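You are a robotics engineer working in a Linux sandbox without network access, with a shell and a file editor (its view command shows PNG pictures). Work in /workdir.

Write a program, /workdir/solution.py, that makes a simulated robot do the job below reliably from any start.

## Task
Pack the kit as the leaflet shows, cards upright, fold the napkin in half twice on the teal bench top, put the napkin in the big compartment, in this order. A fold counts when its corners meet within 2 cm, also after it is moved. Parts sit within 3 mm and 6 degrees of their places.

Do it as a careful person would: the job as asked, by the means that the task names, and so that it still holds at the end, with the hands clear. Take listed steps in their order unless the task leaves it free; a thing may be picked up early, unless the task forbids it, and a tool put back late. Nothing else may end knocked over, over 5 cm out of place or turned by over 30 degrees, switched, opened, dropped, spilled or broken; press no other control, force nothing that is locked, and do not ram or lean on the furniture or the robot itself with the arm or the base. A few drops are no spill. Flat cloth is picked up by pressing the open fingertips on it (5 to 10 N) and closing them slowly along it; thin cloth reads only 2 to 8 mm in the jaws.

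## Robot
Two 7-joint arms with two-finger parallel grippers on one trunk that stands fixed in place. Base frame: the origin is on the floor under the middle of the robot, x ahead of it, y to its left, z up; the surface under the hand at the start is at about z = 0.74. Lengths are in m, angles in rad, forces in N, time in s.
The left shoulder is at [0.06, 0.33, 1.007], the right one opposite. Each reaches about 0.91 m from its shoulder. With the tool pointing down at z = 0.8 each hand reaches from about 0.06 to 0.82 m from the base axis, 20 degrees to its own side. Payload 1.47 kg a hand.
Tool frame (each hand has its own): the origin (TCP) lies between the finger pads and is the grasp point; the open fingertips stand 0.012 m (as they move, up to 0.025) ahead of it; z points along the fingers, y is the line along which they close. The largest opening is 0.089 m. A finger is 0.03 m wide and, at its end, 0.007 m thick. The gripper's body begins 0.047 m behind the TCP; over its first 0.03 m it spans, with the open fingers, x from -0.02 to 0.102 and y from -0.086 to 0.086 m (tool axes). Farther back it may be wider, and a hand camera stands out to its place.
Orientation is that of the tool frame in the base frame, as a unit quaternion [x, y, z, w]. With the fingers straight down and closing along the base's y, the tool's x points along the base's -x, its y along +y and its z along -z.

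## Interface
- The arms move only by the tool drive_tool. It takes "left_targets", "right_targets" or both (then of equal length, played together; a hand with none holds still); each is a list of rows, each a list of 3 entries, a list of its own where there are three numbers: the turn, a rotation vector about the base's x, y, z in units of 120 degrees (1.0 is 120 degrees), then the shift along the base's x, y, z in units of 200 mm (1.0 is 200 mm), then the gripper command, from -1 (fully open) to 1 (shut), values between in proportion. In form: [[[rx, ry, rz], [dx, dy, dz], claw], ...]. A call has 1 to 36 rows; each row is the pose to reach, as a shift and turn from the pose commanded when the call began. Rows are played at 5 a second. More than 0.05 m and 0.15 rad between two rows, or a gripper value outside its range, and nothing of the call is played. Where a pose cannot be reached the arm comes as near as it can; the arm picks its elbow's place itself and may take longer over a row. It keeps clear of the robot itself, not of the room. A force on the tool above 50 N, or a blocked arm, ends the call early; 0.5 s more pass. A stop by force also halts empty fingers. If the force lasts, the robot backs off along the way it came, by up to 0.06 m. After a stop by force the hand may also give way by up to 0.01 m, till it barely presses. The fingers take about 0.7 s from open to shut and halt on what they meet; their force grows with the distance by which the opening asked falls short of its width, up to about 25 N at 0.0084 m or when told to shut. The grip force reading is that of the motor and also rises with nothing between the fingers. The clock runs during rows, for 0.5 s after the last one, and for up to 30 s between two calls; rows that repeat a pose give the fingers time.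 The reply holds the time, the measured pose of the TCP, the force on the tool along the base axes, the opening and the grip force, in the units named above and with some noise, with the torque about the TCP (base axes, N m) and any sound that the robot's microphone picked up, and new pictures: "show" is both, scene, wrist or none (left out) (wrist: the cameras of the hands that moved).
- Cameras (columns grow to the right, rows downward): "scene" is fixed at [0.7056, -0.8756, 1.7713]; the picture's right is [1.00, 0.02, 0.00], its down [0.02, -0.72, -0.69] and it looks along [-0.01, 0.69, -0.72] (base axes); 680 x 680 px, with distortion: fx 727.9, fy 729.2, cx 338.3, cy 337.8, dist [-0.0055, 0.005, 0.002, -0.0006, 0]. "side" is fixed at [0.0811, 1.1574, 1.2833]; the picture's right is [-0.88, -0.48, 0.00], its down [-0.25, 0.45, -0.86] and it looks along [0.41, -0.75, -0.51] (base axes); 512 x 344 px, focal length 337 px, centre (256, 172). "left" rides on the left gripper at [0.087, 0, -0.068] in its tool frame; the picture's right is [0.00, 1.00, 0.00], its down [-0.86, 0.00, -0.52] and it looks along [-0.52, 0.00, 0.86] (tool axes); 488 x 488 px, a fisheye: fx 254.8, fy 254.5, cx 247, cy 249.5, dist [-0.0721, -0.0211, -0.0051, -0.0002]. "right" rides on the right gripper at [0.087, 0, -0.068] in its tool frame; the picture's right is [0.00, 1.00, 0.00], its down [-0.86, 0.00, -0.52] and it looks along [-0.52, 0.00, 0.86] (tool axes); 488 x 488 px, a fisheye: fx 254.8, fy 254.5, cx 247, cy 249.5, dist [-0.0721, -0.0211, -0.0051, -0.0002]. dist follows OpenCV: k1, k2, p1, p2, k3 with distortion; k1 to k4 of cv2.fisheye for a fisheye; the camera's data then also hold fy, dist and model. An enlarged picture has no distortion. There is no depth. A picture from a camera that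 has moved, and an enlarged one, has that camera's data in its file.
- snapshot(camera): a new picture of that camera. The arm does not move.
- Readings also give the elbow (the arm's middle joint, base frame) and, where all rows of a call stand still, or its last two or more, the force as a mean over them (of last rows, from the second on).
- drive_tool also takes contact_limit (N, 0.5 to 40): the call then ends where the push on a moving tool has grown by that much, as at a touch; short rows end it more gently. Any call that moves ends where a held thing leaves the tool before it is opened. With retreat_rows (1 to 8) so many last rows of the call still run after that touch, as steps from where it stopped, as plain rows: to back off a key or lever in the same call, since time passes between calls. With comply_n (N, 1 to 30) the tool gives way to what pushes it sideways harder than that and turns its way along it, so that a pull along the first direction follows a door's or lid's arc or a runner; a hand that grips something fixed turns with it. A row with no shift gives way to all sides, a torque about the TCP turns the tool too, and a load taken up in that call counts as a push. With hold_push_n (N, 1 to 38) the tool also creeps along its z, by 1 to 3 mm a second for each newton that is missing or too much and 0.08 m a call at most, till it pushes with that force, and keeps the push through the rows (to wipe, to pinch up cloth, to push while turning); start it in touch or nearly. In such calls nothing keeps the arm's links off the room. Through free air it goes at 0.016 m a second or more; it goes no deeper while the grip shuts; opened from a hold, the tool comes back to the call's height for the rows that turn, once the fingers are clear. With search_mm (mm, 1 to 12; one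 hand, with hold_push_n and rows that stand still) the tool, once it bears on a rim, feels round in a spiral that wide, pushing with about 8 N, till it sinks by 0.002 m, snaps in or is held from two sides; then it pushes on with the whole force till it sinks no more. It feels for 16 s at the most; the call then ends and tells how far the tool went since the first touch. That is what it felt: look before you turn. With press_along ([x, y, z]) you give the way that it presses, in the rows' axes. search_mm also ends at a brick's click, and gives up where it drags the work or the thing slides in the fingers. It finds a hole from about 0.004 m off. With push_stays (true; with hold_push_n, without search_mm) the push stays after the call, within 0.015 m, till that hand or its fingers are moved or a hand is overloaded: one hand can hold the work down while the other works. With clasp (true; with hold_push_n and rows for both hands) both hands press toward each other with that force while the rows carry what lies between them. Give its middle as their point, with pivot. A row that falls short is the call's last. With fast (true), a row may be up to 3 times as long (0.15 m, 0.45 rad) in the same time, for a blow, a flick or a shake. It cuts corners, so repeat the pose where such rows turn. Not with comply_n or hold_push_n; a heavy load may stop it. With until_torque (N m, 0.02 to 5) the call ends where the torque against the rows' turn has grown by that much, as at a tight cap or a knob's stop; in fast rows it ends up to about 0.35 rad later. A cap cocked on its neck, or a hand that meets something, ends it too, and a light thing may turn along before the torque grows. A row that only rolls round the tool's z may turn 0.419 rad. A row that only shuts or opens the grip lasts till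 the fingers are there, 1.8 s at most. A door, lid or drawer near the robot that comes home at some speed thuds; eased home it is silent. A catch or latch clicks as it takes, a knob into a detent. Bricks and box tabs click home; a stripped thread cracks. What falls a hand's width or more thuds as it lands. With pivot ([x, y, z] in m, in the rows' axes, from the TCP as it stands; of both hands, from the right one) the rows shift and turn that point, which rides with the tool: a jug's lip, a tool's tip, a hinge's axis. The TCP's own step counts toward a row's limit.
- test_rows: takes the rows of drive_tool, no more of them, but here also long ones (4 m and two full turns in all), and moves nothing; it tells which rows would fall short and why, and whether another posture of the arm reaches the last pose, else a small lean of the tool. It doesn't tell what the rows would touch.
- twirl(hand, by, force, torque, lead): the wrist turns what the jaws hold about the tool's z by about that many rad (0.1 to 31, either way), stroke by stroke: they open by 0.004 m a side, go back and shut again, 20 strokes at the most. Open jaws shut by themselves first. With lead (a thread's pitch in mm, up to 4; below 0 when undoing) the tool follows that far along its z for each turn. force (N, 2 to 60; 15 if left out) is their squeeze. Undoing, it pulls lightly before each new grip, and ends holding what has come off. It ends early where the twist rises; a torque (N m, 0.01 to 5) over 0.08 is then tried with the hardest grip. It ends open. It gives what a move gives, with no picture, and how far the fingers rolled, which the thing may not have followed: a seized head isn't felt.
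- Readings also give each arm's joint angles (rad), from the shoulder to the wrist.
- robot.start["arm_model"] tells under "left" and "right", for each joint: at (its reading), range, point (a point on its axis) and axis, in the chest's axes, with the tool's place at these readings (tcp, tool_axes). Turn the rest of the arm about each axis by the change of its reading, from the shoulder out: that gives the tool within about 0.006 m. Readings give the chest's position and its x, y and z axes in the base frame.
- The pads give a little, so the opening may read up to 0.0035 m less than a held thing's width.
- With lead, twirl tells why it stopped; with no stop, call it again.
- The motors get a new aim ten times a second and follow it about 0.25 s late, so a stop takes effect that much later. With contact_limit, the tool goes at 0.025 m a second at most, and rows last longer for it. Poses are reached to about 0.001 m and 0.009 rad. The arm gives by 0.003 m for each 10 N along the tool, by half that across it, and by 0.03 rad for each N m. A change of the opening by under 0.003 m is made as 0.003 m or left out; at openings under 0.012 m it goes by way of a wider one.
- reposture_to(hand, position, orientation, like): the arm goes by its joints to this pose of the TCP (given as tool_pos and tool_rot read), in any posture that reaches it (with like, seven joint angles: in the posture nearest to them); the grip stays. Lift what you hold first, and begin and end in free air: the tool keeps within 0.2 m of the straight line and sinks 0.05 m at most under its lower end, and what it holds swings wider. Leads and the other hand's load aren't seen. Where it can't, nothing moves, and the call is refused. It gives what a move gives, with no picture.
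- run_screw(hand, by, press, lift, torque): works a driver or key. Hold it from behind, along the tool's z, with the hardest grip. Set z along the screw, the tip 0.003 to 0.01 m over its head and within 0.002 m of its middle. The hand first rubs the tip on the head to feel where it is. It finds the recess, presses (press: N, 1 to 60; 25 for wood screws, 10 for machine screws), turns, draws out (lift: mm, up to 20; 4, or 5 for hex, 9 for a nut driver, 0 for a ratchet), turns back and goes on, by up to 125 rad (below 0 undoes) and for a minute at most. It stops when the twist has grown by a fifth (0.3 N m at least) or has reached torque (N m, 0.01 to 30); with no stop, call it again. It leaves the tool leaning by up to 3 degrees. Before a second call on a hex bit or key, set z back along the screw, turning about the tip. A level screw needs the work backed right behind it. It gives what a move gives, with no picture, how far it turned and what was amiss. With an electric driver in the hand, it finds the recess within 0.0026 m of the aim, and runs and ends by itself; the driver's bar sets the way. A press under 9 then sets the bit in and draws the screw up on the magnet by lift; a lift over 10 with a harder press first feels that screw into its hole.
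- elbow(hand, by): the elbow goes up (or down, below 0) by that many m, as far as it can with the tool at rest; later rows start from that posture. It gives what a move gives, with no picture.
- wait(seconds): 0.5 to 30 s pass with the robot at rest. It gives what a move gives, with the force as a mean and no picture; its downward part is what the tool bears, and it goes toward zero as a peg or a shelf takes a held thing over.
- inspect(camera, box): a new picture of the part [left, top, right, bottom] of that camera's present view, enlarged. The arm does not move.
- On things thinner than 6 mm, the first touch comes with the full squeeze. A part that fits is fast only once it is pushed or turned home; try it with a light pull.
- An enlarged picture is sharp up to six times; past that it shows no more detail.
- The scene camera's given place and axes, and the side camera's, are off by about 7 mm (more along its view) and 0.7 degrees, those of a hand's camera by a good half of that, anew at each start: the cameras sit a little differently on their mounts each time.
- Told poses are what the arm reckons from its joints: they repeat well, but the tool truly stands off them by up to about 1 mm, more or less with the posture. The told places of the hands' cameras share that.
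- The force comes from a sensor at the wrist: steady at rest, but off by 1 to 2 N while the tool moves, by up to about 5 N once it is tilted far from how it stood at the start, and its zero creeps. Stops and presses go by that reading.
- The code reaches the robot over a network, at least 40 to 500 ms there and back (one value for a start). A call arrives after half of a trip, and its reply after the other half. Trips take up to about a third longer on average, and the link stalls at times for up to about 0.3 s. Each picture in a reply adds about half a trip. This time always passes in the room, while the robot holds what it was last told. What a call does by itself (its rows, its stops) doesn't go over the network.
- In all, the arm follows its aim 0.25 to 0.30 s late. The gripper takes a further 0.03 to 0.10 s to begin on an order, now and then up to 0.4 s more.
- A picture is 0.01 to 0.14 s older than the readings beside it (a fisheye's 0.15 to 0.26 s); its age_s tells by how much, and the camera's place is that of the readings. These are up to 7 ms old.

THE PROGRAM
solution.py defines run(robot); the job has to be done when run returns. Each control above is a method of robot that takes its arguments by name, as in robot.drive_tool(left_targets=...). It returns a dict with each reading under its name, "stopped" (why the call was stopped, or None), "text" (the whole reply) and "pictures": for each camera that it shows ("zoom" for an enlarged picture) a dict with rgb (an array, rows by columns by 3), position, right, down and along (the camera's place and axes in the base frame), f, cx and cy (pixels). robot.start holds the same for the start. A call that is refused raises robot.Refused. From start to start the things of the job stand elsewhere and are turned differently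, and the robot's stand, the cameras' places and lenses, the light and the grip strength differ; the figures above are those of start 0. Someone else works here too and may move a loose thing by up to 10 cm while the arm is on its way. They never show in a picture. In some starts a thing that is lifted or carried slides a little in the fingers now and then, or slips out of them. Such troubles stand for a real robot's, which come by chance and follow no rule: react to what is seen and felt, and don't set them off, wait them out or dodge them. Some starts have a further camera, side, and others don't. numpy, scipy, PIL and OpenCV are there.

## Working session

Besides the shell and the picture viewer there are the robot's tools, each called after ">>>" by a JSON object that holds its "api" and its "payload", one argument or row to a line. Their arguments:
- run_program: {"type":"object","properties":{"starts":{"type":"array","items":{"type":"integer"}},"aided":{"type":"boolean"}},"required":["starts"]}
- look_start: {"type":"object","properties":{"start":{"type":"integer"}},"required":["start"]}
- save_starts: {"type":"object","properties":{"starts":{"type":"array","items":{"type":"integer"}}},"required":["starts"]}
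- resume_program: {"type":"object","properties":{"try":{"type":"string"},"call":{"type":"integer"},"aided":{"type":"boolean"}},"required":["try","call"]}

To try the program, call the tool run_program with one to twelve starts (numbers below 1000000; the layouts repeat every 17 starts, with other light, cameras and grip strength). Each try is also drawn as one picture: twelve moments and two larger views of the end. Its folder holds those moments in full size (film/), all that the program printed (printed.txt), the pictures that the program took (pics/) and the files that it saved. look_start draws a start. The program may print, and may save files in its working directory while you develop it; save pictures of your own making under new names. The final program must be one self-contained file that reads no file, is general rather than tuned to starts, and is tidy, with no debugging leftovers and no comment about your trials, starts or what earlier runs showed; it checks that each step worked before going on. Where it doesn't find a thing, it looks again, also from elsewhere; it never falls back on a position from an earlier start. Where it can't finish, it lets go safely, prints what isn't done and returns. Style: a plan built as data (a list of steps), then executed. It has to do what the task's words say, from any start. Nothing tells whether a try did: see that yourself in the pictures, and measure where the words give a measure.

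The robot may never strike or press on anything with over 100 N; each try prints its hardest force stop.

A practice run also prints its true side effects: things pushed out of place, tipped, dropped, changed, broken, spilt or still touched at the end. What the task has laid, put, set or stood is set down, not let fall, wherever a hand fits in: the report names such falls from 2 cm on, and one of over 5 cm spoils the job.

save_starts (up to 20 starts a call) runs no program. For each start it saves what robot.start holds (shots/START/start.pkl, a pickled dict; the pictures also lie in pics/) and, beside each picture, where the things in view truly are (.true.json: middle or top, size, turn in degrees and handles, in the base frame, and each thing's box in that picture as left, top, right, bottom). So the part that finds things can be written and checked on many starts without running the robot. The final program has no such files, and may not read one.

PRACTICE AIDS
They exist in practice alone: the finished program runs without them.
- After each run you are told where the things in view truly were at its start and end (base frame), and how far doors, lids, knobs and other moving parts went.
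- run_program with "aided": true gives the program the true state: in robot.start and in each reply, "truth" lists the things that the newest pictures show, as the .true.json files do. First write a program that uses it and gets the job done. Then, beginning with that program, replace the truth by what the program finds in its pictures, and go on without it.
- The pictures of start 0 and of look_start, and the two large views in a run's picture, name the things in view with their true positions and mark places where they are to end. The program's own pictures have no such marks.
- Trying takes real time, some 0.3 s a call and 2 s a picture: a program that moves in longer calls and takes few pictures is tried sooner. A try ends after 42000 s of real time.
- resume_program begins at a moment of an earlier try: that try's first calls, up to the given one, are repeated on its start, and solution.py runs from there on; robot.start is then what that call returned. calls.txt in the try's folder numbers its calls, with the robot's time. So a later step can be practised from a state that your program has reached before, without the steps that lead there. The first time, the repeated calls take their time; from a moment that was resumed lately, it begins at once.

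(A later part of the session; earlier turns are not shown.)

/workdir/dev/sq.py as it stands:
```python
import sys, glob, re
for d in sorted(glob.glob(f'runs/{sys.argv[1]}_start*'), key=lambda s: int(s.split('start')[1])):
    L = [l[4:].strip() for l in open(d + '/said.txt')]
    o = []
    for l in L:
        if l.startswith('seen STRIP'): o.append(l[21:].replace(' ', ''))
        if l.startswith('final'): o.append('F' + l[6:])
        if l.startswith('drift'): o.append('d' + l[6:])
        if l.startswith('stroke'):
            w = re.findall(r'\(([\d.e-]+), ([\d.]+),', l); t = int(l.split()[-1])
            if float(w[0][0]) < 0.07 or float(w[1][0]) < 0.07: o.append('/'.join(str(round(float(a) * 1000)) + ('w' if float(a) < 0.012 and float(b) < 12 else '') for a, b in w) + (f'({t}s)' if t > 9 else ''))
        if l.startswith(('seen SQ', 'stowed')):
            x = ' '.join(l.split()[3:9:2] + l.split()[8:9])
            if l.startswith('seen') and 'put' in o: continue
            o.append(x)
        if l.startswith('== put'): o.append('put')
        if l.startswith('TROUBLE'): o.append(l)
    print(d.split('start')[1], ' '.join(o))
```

View /tmp/m1.png

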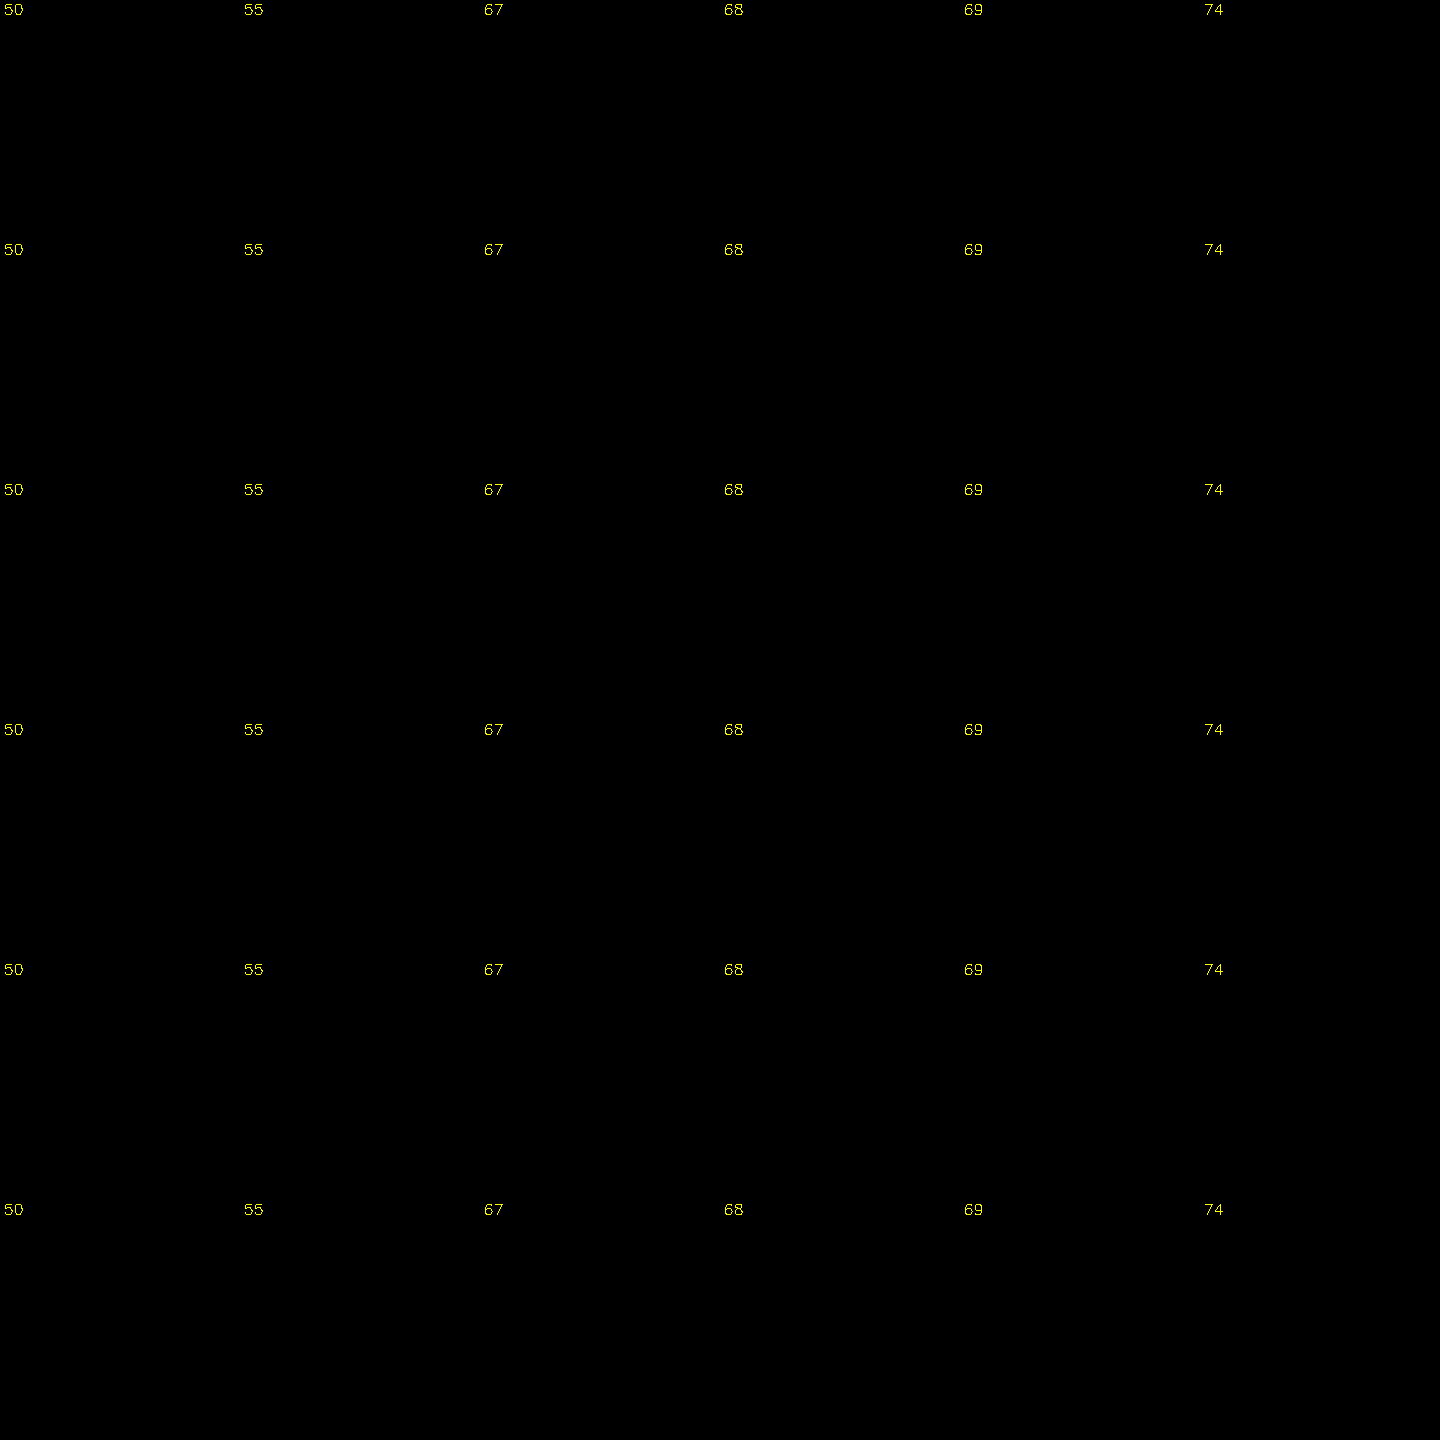

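```bash
cd /workdir && cat dev/rc4.py; cat dev/lib.py | head -30; ls runs/085_start50
```

```text
# montage by tags: rc4.py size "tag:index,tag:index" runs...
import sys, glob, pickle, numpy as np, cv2
size, spec = int(sys.argv[1]), [s.split(':') for s in sys.argv[2].split(',')]
cols = []
for r in sys.argv[3:]:
    L = sum((pickle.load(open(f, 'rb')) for f in sorted(glob.glob(f'runs/{r}/log*.pkl'))), [])
    ims = []
    for tag, k in spec:
        m = [e for e in L if e['tag'] == tag]
        try: im = m[int(k)]['rgb']
        except IndexError: im = np.zeros((9, 9, 3), np.uint8)
        s = size / max(im.shape[:2]); im = cv2.resize(np.ascontiguousarray(im).astype(np.uint8), None, fx=s, fy=s, interpolation=cv2.INTER_AREA)
        c = np.zeros((size, size, 3), np.uint8); c[:im.shape[0], :im.shape[1]] = im[:size, :size]
        cv2.putText(c, r.split('start')[1], (3, 14), 0, 0.5, (255, 255, 0), 1); ims.append(c)
    cols.append(np.vstack(ims))
cv2.imwrite('/tmp/m1.png', np.hstack(cols)[..., ::-1])
import sys, glob, pickle, time, json
sys.path.insert(0, '/workdir/dev')
from show import *
for _f in sorted(glob.glob('/workdir/dev/p[0-9]_*.py')): exec(compile(open(_f).read(), _f, 'exec'))
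np.set_printoptions(precision=2, suppress=True, linewidth=170)
def mkview(l, fix=None):
    R = l['told'][1]
    v = View(dict(rgb=l['rgb'], position=l['told'][0], right=R[:, 0], down=R[:, 1], along=R[:, 2], f=l['f'][0], fy=l['f'][1], cx=l['c'][0] + .5, cy=l['c'][1] + .5, model=l['model'], dist=l['k']), None, Pose(*l['tcp']), l['width'])
    v.eye = v.told.nudged(l['fix'] if fix is None else fix); v.l = l
    return v
def truth(start, cam='scene'):
    T = {}
    for f in glob.glob(f'/workdir/shots/{start % 17}/pics/*.true.json'):
        T.update({t['name']: t for t in json.load(open(f))['things']})
    return T
def tbox(T): return upright([*T['gift box']['centre'][:2], BENCH], rad(T['gift box']['yaw'] + 90))
def draw(view, rows, eye, mask=None, reach=0.001, k=2):
    im = cv2.resize(view.rgb, None, fx=k, fy=k, interpolation=cv2.INTER_CUBIC)
    mask = np.zeros(view.rgb.shape[:2], np.uint8) if mask is None else mask
    m = cv2.resize(mask, None, fx=k, fy=k); im[(m > 0) & (cv2.erode(m, np.ones((3, 3))) == 0)] = (0, 255, 255)
    P, px, n, w, sc = trace(view, rows, eye, mask, reach)
    for p in view.project(P, eye): cv2.circle(im, tuple(np.round((p + .5) * k - .5).astype(int)), 2, (0, 255, 0), -1)
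    for p in px[w > 0.2]: cv2.circle(im, tuple(np.round((p + .5) * k - .5).astype(int)), 1, (255, 0, 0), -1)
    return im
TN={'divider':'box divider','garlic bulb':'garlic bulb','salt pot':'salt pot','vinegar bottle':'vinegar bottle','tamper':'wooden tamper','dill jar':'dill seed jar','mustard jar':'mustard seed jar','chilli jar':'chilli flake jar','peppercorn jar':'peppercorn jar','gift card':'gift card','price ticket':'kit price ticket'}
calls.txt
film
film.png
log00.pkl
log01.pkl
pics
printed.txt
said.txt
solution.py
```

```bash
cd /workdir && python3 dev/rc4.py 240 "rect:2,p:-5,p:-3,p:-2,p:-1,rect:-1" 085_start50 085_start55 085_start67 085_start68 085_start69 085_start74 085_start73; for s in 55 67 68 69 74 73; do echo $s; grep -E "SQUARE|sides" runs/085_start$s/said.txt | cut -c1-110; done
```

```text
55
 31 pinched SQUARE along [11,-183,-185] across [-4,1,2] MAX 196 0.34 192
 31 hang SQUARE along [17,15,15] across [-7,4,6] MAX 21 0.08 197
 31 laid SQUARE along [14,10,9] across [-7,3,5] MAX 16 0.22 201
 33 seen SQUARE along [14,11,9] across [-8,1,3] MAX 16 0.25 228
 35 gathered SQUARE along [13,9,7] across [-5,3,5] MAX 14 0.15 255
 36 pinched SQUARE along [14,10,9] across [-5,3,4] MAX 15 0.12 264
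 37 leg SQUARE along [-4,-7,-15] across [-3,4,5] MAX 25 0.06 270
 38 leg SQUARE along [13,12,12] across [-4,2,4] MAX 14 0.13 273
 39 spread SQUARE along [9,7,8] across [-7,1,2] MAX 12 0.21 280
 40 drawn SQUARE along [9,7,8] across [-6,1,3] MAX 11 0.24 282
 42 seen SQUARE along [8,6,7] across [-5,2,3] MAX 10 0.25 297
 44 stowed SQUARE along [8,6,7] across [-6,2,3] MAX 10 0.25 297
 44 sides [149.5,136.6,151.7,161.6]
67
 29 pinched SQUARE along [6,-187,-190] across [-2,-9,-7] MAX 196 0.36 223
 29 hang SQUARE along [18,26,26] across [-5,-10,-7] MAX 30 0.09 229
 29 laid SQUARE along [16,21,17] across [-4,-9,-5] MAX 23 0.22 233
 31 seen SQUARE along [14,18,15] across [-7,-13,-8] MAX 22 0.26 257
 33 gathered SQUARE along [15,21,17] across [-5,-11,-7] MAX 23 0.15 289
 34 pinched SQUARE along [14,26,22] across [-4,-10,-5] MAX 28 0.11 300
 35 leg SQUARE along [3,-7,-15] across [-3,-12,-8] MAX 35 0.07 307
 36 leg SQUARE along [11,24,23] across [-1,-8,-4] MAX 25 0.11 310
 37 spread SQUARE along [6,19,18] across [1,-7,-4] MAX 20 0.20 318
 38 drawn SQUARE along [6,18,18] across [2,-6,-3] MAX 19 0.20 321
 40 seen SQUARE along [6,17,18] across [1,-7,-5] MAX 19 0.21 340
 42 stowed SQUARE along [6,18,18] across [2,-6,-4] MAX 19 0.21 340
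 42 sides [121.7,137.0,150.8,145.4]
68
 34 pinched SQUARE along [12,-169,-164] across [-3,-7,-4] MAX 181 0.34 233
 34 hang SQUARE along [22,36,36] across [-8,-11,-9] MAX 46 0.09 238
 34 laid SQUARE along [16,27,25] across [-5,-11,-9] MAX 29 0.22 242
 36 seen SQUARE along [14,23,21] across [-8,-16,-12] MAX 28 0.26 268
 38 gathered SQUARE along [8,19,17] across [-4,-12,-8] MAX 22 0.15 297
 39 pinched SQUARE along [12,23,21] across [-3,-8,-6] MAX 25 0.11 309
 40 leg SQUARE along [5,-2,-10] across [-4,-10,-7] MAX 31 0.06 316
 41 leg SQUARE along [11,24,22] across [-2,-9,-6] MAX 26 0.12 320
 42 spread SQUARE along [3,15,13] across [-3,-14,-11] MAX 21 0.20 328
 43 drawn SQUARE along [3,15,13] across [-2,-13,-10] MAX 20 0.21 331
 45 seen SQUARE along [3,16,14] across [-2,-11,-8] MAX 20 0.22 350
 47 stowed SQUARE along [3,15,13] across [-2,-13,-10] MAX 20 0.22 350
 47 sides [131.1,122.1,149.9,148.4]
69
 32 hang SQUARE along [17,13,13] across [-6,0,1] MAX 19 0.08 222
 32 laid SQUARE along [13,6,4] across [-6,3,6] MAX 15 0.21 225
 34 seen SQUARE along [14,6,4] across [-7,3,6] MAX 16 0.26 249
 36 gathered SQUARE along [14,9,6] across [-8,1,4] MAX 17 0.16 276
 37 pinched SQUARE along [13,9,8] across [-5,3,6] MAX 14 0.12 287
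 38 leg SQUARE along [1,-9,-13] across [-6,3,6] MAX 21 0.06 293
 39 leg SQUARE along [13,11,9] across [-6,3,6] MAX 14 0.12 296
 40 spread SQUARE along [6,4,2] across [-5,5,8] MAX 14 0.20 302
 41 drawn SQUARE along [7,4,3] across [-5,5,8] MAX 14 0.21 305
 43 seen SQUARE along [5,3,1] across [-4,5,8] MAX 13 0.22 322
 45 stowed SQUARE along [5,3,1] across [-4,5,8] MAX 13 0.22 322
 45 sides [121.5,124.6,157.7,164.3]
74
 36 pinched SQUARE along [6,-177,-178] across [1,-8,-7] MAX 184 0.34 247
 36 hang SQUARE along [12,22,19] across [-3,-7,-4] MAX 26 0.07 253
 36 laid SQUARE along [11,16,12] across [-1,-8,-5] MAX 18 0.22 257
 38 seen SQUARE along [10,14,10] across [-2,-10,-7] MAX 17 0.26 286
 40 gathered SQUARE along [7,11,7] across [0,-6,-3] MAX 13 0.15 315
 41 pinched SQUARE along [13,23,18] across [-2,-10,-8] MAX 25 0.12 326
 42 leg SQUARE along [-2,-16,-24] across [-3,-13,-12] MAX 45 0.05 332
 43 leg SQUARE along [13,27,26] across [-3,-11,-10] MAX 30 0.11 336
 44 spread SQUARE along [10,22,22] across [-4,-13,-12] MAX 26 0.22 343
 45 drawn SQUARE along [10,22,21] across [-4,-13,-12] MAX 26 0.23 346
 47 seen SQUARE along [9,21,20] across [-4,-14,-12] MAX 25 0.23 365
 49 stowed SQUARE along [9,21,20] across [-4,-13,-11] MAX 25 0.23 365
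 49 sides [120.1,153.9,151.7,152.4]
73
 36 pinched SQUARE along [0,-196,-198] across [1,0,1] MAX 198 0.35 257
 36 hang SQUARE along [7,29,27] across [-1,-18,-16] MAX 38 0.08 263
 36 laid SQUARE along [3,25,19] across [1,-17,-14] MAX 30 0.22 267
 38 seen SQUARE along [1,17,13] across [1,-23,-19] MAX 28 0.25 300
```

View /tmp/m1.png

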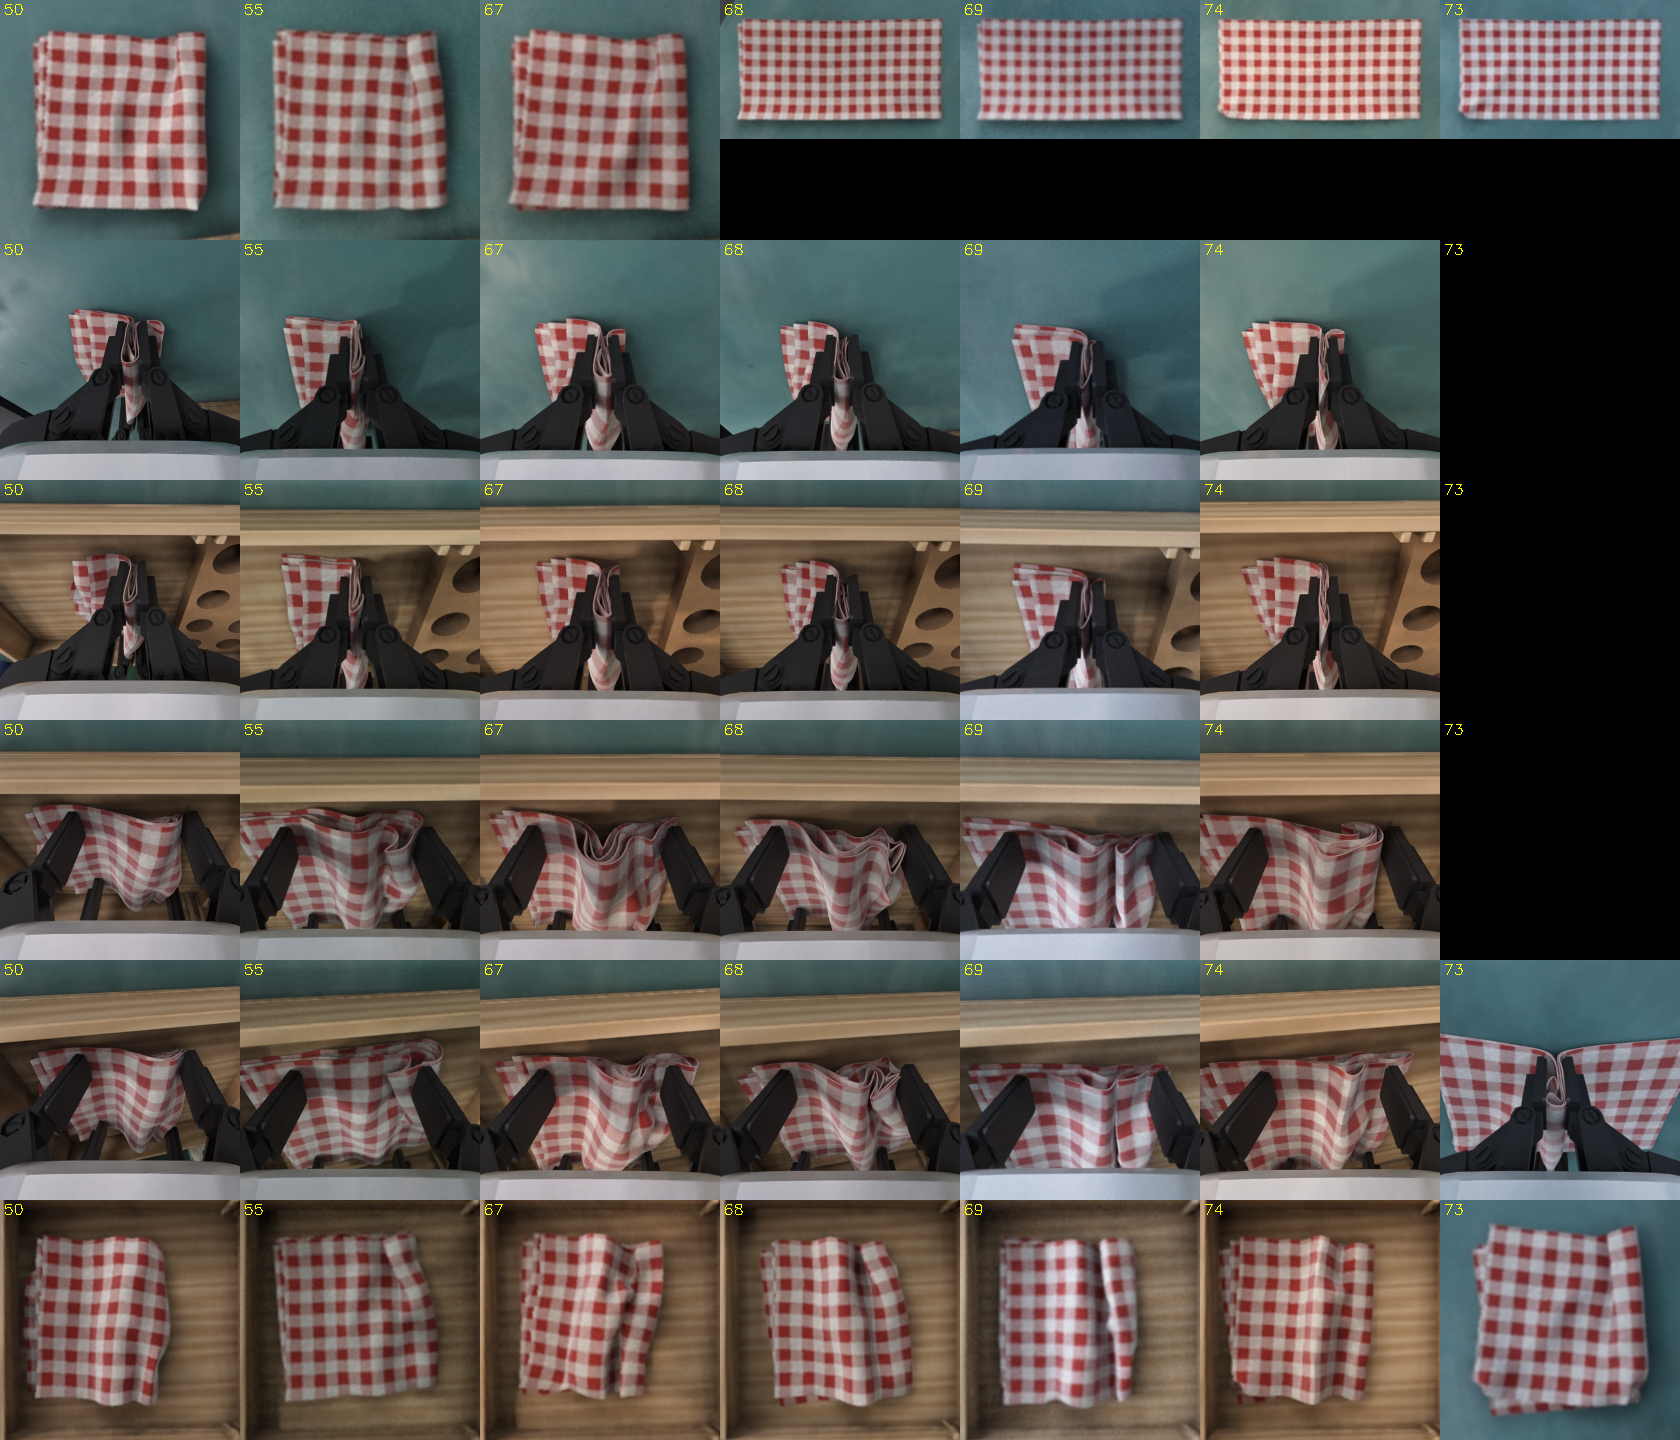

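```bash
cd /workdir && python3 dev/sq.py 083; python3 dev/sq.py 080; for d in runs/083_start*; do echo $d; grep -E "SQUARE" $d/said.txt | head -4 | cut -c1-90; done; cat dev/p7_napkin.py
```

```text
50 4w/2 A[-5,-1]B[-7,-5] 14/16 15/16 6w/3 F[-4.7,-3.8] 3w/10 F[-1.0,2.7] [14,12,10] [-11,4,11] 23 0.26 put 8/8 [14,8,9] [-7,11,16] 24 0.19 TROUBLE the napkin does not lie flat in the big compartment
55 4w/2 A[-6,-1]B[-8,-7] 17/14 15/16 6/6w F[-1.0,3.7] [14,11,9] [-6,1,6] 16 0.25 put 6/10 d[-7.2,-1.0] 12/10 d[-4.0,-11.0] 6/9 [24,21,14] [-10,-2,5] 26 0.22
66 4w/2 A[-4,0]B[-3,1] 14/16 15/14 4/4w F[-2.0,1.0] [2,-1,-1] [2,6,8] 9 0.25 put 6/11 d[-6.0,2.0] 11/7w d[-4.5,-3.5] 11/7 d[-5.5,-2.2] 10/6 d[2.0,-2.0] 10/4 d[-9.2,-2.5] 6/4 [12,11,11] [-1,2,3] 12 0.23
67 2/3w A[-5,-1]B[-6,-6] 15/15 14/15 6w/10 F[-1.8,-0.3] [3,-1,-3] [-2,12,15] 18 0.26 put 6/11 d[-4.5,-2.0] 9/10 d[-0.7,-3.7] 7/10 d[-10.2,7.7] 11/4 d[0.5,-2.8] 6/10 d[6.7,-2.0] 7/4 [13,7,-35] [-3,13,11] 51 0.23
68 2w/3w A[-6,0]B[-7,-6] 16/16 14/14 3/10 F[-1.3,-2.3] [15,14,9] [-7,-9,13] 24 0.26 put 7/10 d[-4.5,nan] 12/10 d[1.3,nan] 8/8w [24,19,-3] [-16,11,21] 46 0.16 TROUBLE the napkin does not lie flat in the big compartment
69 4w/4w A[-6,-1]B[-8,-7] 16/15 15/15 6w/4w F[-2.0,-3.0] 10/3w F[-1.5,2.5] [12,11,3] [-7,5,14] 22 0.26 put 7/4 [14,11,3] [-6,6,11] 20 0.19 TROUBLE the napkin does not lie flat in the big compartment
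70 4w/2 A[-4,-1]B[-4,0] 16/16 14/14 12/10 F[-0.5,3.5] [7,4,-1] [-5,-4,1] 10 0.25 put 5/10 d[-1.0,-0.0] 5/6 [7,6,4] [-4,-2,0] 8 0.24
71 2/2 A[-7,0]B[-7,-6] 16/15 16/16 5/9 F[-0.8,-2.5] [9,12,11] [-5,-1,3] 12 0.26 put 6/9 d[-0.2,4.5] 6/10 d[0.8,-6.0] 7/11 d[2.2,4.2] 9/10 d[-3.7,-7.5] 9/8 d[-5.0,-0.3] 7/4 [11,11,14] [-1,2,4] 15 0.22
73 3w/2 A[-6,-1]B[-7,-5] 15/16 15/16 4/7w F[-0.5,1.0] [11,7,3] [-7,0,4] 14 0.25 put 9/4 d[4.0,0.0] 6/4 [11,6,-9] [-5,10,15] 28 0.23
74 2/2 A[-6,0]B[-5,-3] 16/15 15/15 6w/10 F[-0.3,2.2] [8,8,7] [-5,2,4] 10 0.24 put 6w/4 [12,11,9] [-6,3,4] 13 0.12 TROUBLE the napkin does not lie flat in the big compartment
runs/083_start50
 31 pinched SQUARE along [7,-171,-173] across [-1,10,11] MAX 180 0.34 211
 37 centred SQUARE along [0,1,1] across [0,0,0] MAX 184 0.38 220
 40 pinched SQUARE along [10,-143,-144] across [0,14,16] MAX 155 0.33 226
 40 hang SQUARE along [25,24,26] across [-9,5,8] MAX 36 0.10 231
runs/083_start55
 33 hang SQUARE along [17,16,15] across [3,12,14] MAX 29 0.09 204
 33 laid SQUARE along [16,13,10] across [0,6,10] MAX 16 0.22 208
 35 seen SQUARE along [14,11,9] across [-6,1,6] MAX 16 0.25 233
 43 pinched SQUARE along [18,16,16] across [-5,1,3] MAX 18 0.12 296
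runs/083_start66
 34 pinched SQUARE along [1,-172,-173] across [3,12,14] MAX 174 0.32 278
 34 hang SQUARE along [7,7,7] across [-2,2,5] MAX 19 0.08 285
 34 laid SQUARE along [2,-1,-2] across [2,6,7] MAX 8 0.21 289
 36 seen SQUARE along [2,-1,-1] across [2,6,8] MAX 9 0.25 319
runs/083_start67
 29 pinched SQUARE along [1,-166,-170] across [0,10,13] MAX 172 0.34 222
 29 hang SQUARE along [8,6,8] across [-4,8,9] MAX 28 0.08 228
 29 laid SQUARE along [3,-4,-6] across [-1,11,14] MAX 18 0.22 232
 31 seen SQUARE along [3,-1,-3] across [-2,12,15] MAX 18 0.26 256
runs/083_start68
 38 pinched SQUARE along [15,-147,-150] across [-3,10,14] MAX 165 0.33 241
 38 hang SQUARE along [22,26,25] across [-3,-4,6] MAX 31 0.09 246
 38 laid SQUARE along [15,16,3] across [-2,-4,18] MAX 26 0.22 250
 40 seen SQUARE along [15,14,9] across [-7,-9,13] MAX 24 0.26 276
runs/083_start69
 43 pinched SQUARE along [10,-176,-176] across [-4,12,14] MAX 187 0.34 227
 43 hang SQUARE along [15,13,5] across [-6,8,14] MAX 27 0.07 231
 43 laid SQUARE along [13,10,1] across [-6,7,13] MAX 22 0.22 235
 45 seen SQUARE along [12,11,3] across [-7,5,14] MAX 22 0.26 260
runs/083_start70
 36 hang SQUARE along [12,9,6] across [-6,-1,2] MAX 16 0.07 260
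 36 laid SQUARE along [9,6,0] across [-5,-3,1] MAX 11 0.22 264
 38 seen SQUARE along [7,4,-1] across [-5,-4,1] MAX 10 0.25 293
 44 pinched SQUARE along [12,10,5] across [-5,-3,2] MAX 14 0.13 349
runs/083_start71
 39 pinched SQUARE along [11,-151,-156] across [-2,11,13] MAX 167 0.33 286
 39 hang SQUARE along [19,22,19] across [-5,0,7] MAX 29 0.09 293
 39 laid SQUARE along [12,14,11] across [-2,2,7] MAX 14 0.22 297
 41 seen SQUARE along [9,12,11] across [-5,-1,3] MAX 12 0.26 328
runs/083_start73
 36 pinched SQUARE along [9,-166,-168] across [-3,4,5] MAX 177 0.31 256
 36 hang SQUARE along [17,15,14] across [-8,-1,2] MAX 21 0.08 263
 36 laid SQUARE along [14,9,4] across [-7,0,3] MAX 16 0.20 267
 38 seen SQUARE along [11,7,3] across [-7,0,4] MAX 14 0.25 295
runs/083_start74
 38 pinched SQUARE along [7,-168,-168] across [-3,5,7] MAX 176 0.31 246
 38 hang SQUARE along [13,14,14] across [-6,0,1] MAX 19 0.08 251
 38 laid SQUARE along [10,8,7] across [-5,2,4] MAX 11 0.21 255
 40 seen SQUARE along [8,8,7] across [-5,2,4] MAX 10 0.24 282


# ---------------------------------------------------------------- the napkin

class Cloth:
    """The napkin's outline on the bench."""

    def __init__(self, outline):
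        self.outline = outline
        middle, _, angle = cv2.minAreaRect((outline[:, :2] / MM).astype(np.float32))
        self.frame = upright([middle[0] * MM, middle[1] * MM, BENCH], rad(angle))

    def facing(self, angle):
        """Its frame, with x along the side nearest to this heading."""
        return upright(self.frame.p, angle + wrap(self.frame.yaw - angle, np.pi / 2))

    def corners(self, angle):
        """Its corners in that frame's order: back right, front right, front left, back left."""
        local = self.facing(angle).inv()(self.outline)
        return np.array([self.outline[np.argsort(local @ [x, y, 0])[-2:]].mean(0)
                         for x, y in ((-1, -1), (1, -1), (1, 1), (-1, 1))])

    def sides(self, angle):
        """The lengths of its two sides along the heading, and of the two across it."""
        points = self.corners(angle)
        return norm(points - np.roll(points, -1, 0), axis=1)[[0, 2, 1, 3]].reshape(2, 2)

    def line(self, angle, share, inset):
        """Two points inset from its edges on a line along the heading, at this share of its width from the right."""
        points = self.corners(angle)
        back, front = points[:2] + share * (points[:1:-1] - points[:2])
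        frame = upright((back + front) / 2, bearing(front - back))
        x, y, _ = frame.inv()(self.outline).T
        near = (abs(y) < 0.015) & (abs(x) > 0.35 * norm(front - back))
        ends = [np.median(x[near & (x * side > 0)]) if (near & (x * side > 0)).any()
                else side * norm(front - back) / 2 for side in (-1, 1)]
        return frame([[ends[0] + inset, 0, 0], [ends[1] - inset, 0, 0]])

    def lies_in(self, view):
        """Tells if the picture has no bench top inside this outline and no red check just outside it."""
        chart = Chart([view], self.frame.p - 0.26, self.frame.p + 0.26)
        (tone, seen), = chart.seen(0.003)
        cells = ((self.outline - chart.grid[0, 0])[:, 1::-1] / chart.cell).round().astype(np.int32)
        inside = cv2.fillPoly(np.zeros(seen.shape, np.uint8), [cells], 1)
        seen = seen & (norm(chart.grid - view.eye.p, axis=-1) < 0.35)
        bare = seen & (cv2.erode(inside, np.ones((5, 5))) > 0) & (abs(tone[..., :2]).max(-1) < 0.08)
        red = seen & (cv2.dilate(inside, np.ones((7, 7))) < cv2.dilate(inside, np.ones((15, 15)))) & (tone[..., 0] > 0.7)
        say(' lies', int(bare.sum()), int(red.sum()))
        return bare.sum() + 4 * red.sum() < 60


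def find_cloth(view, height=0.002):
    """The outline of the red and white check in one picture, or None."""
    def disc(cells):
        return cv2.getStructuringElement(cv2.MORPH_ELLIPSE, (cells, cells))

    chart = Chart([view], view.eye.p - 0.5, view.eye.p + 0.5, 0.0015)
    (tone, seen), = chart.seen(height)
    plain = seen & (tone[..., 1] > -0.13)
    red = cv2.morphologyEx((plain & (tone[..., 0] > 0.6)).astype(np.uint8), cv2.MORPH_OPEN, disc(3))
    check = cv2.morphologyEx(cv2.morphologyEx(red, cv2.MORPH_CLOSE, disc(25)), cv2.MORPH_OPEN, disc(25))
    if not check.any():
        return None
    white = np.percentile(tone[..., 0][check > 0], 10)
    cloth = (plain & (tone[..., 0] > 0.6 * white)).astype(np.uint8) & cv2.dilate(check, disc(45)) & cv2.dilate(red, disc(33))
    cloth = cv2.morphologyEx(cv2.morphologyEx(cloth, cv2.MORPH_CLOSE, disc(3)), cv2.MORPH_OPEN, np.ones((3, 3)))
    cells = max(cv2.findContours(cloth, cv2.RETR_EXTERNAL, cv2.CHAIN_APPROX_NONE)[0], key=cv2.contourArea)
    return Cloth(chart.grid[cells[:, 0, 1], cells[:, 0, 0]]) if cv2.contourArea(cells) * chart.cell ** 2 > 0.008 else None


def cloth_middle(view, ahead, reach):
    """How far aside of the fingers the middle between the cloth's ends lies; nan unless both are within reach.

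    They are sought along the way in which the fingers close, so far toward the camera from them.
    """
    frame, tone, ends = upright(view.tcp.p, view.tcp.yaw).at_height(BENCH + 0.003), tones(view), []
    lengths = np.arange(reach, reach - 0.1, -0.0005)
    for side in (-1, 1):
        lines = [[[ahead + x, side * length, 0] for length in lengths] for x in np.linspace(-0.009, 0.009, 7)]
        redness, blueness, _ = sample(tone, view.project(frame(lines))).T
        redness = (redness * (blueness > -0.15)).max(1)
        ends.append(lengths[(redness > 0.25 + np.median(redness[:30]) / 2).argmax()])
    say('  ends', np.array(ends) * 1000)
    return frame.R[:, 1] * ((ends[1] - ends[0]) / 2 if max(ends) < reach - 0.01 else np.nan)Traceback (most recent call last):
  File "/workdir/dev/sq.py", line 10, in <module>
    w = re.findall(r'\(([\d.e-]+), ([\d.]+),', l); t = int(l.split()[-1])
                                                       ~~~^^^^^^^^^^^^^^^
ValueError: invalid literal for int() with base 10: '123.20'
```

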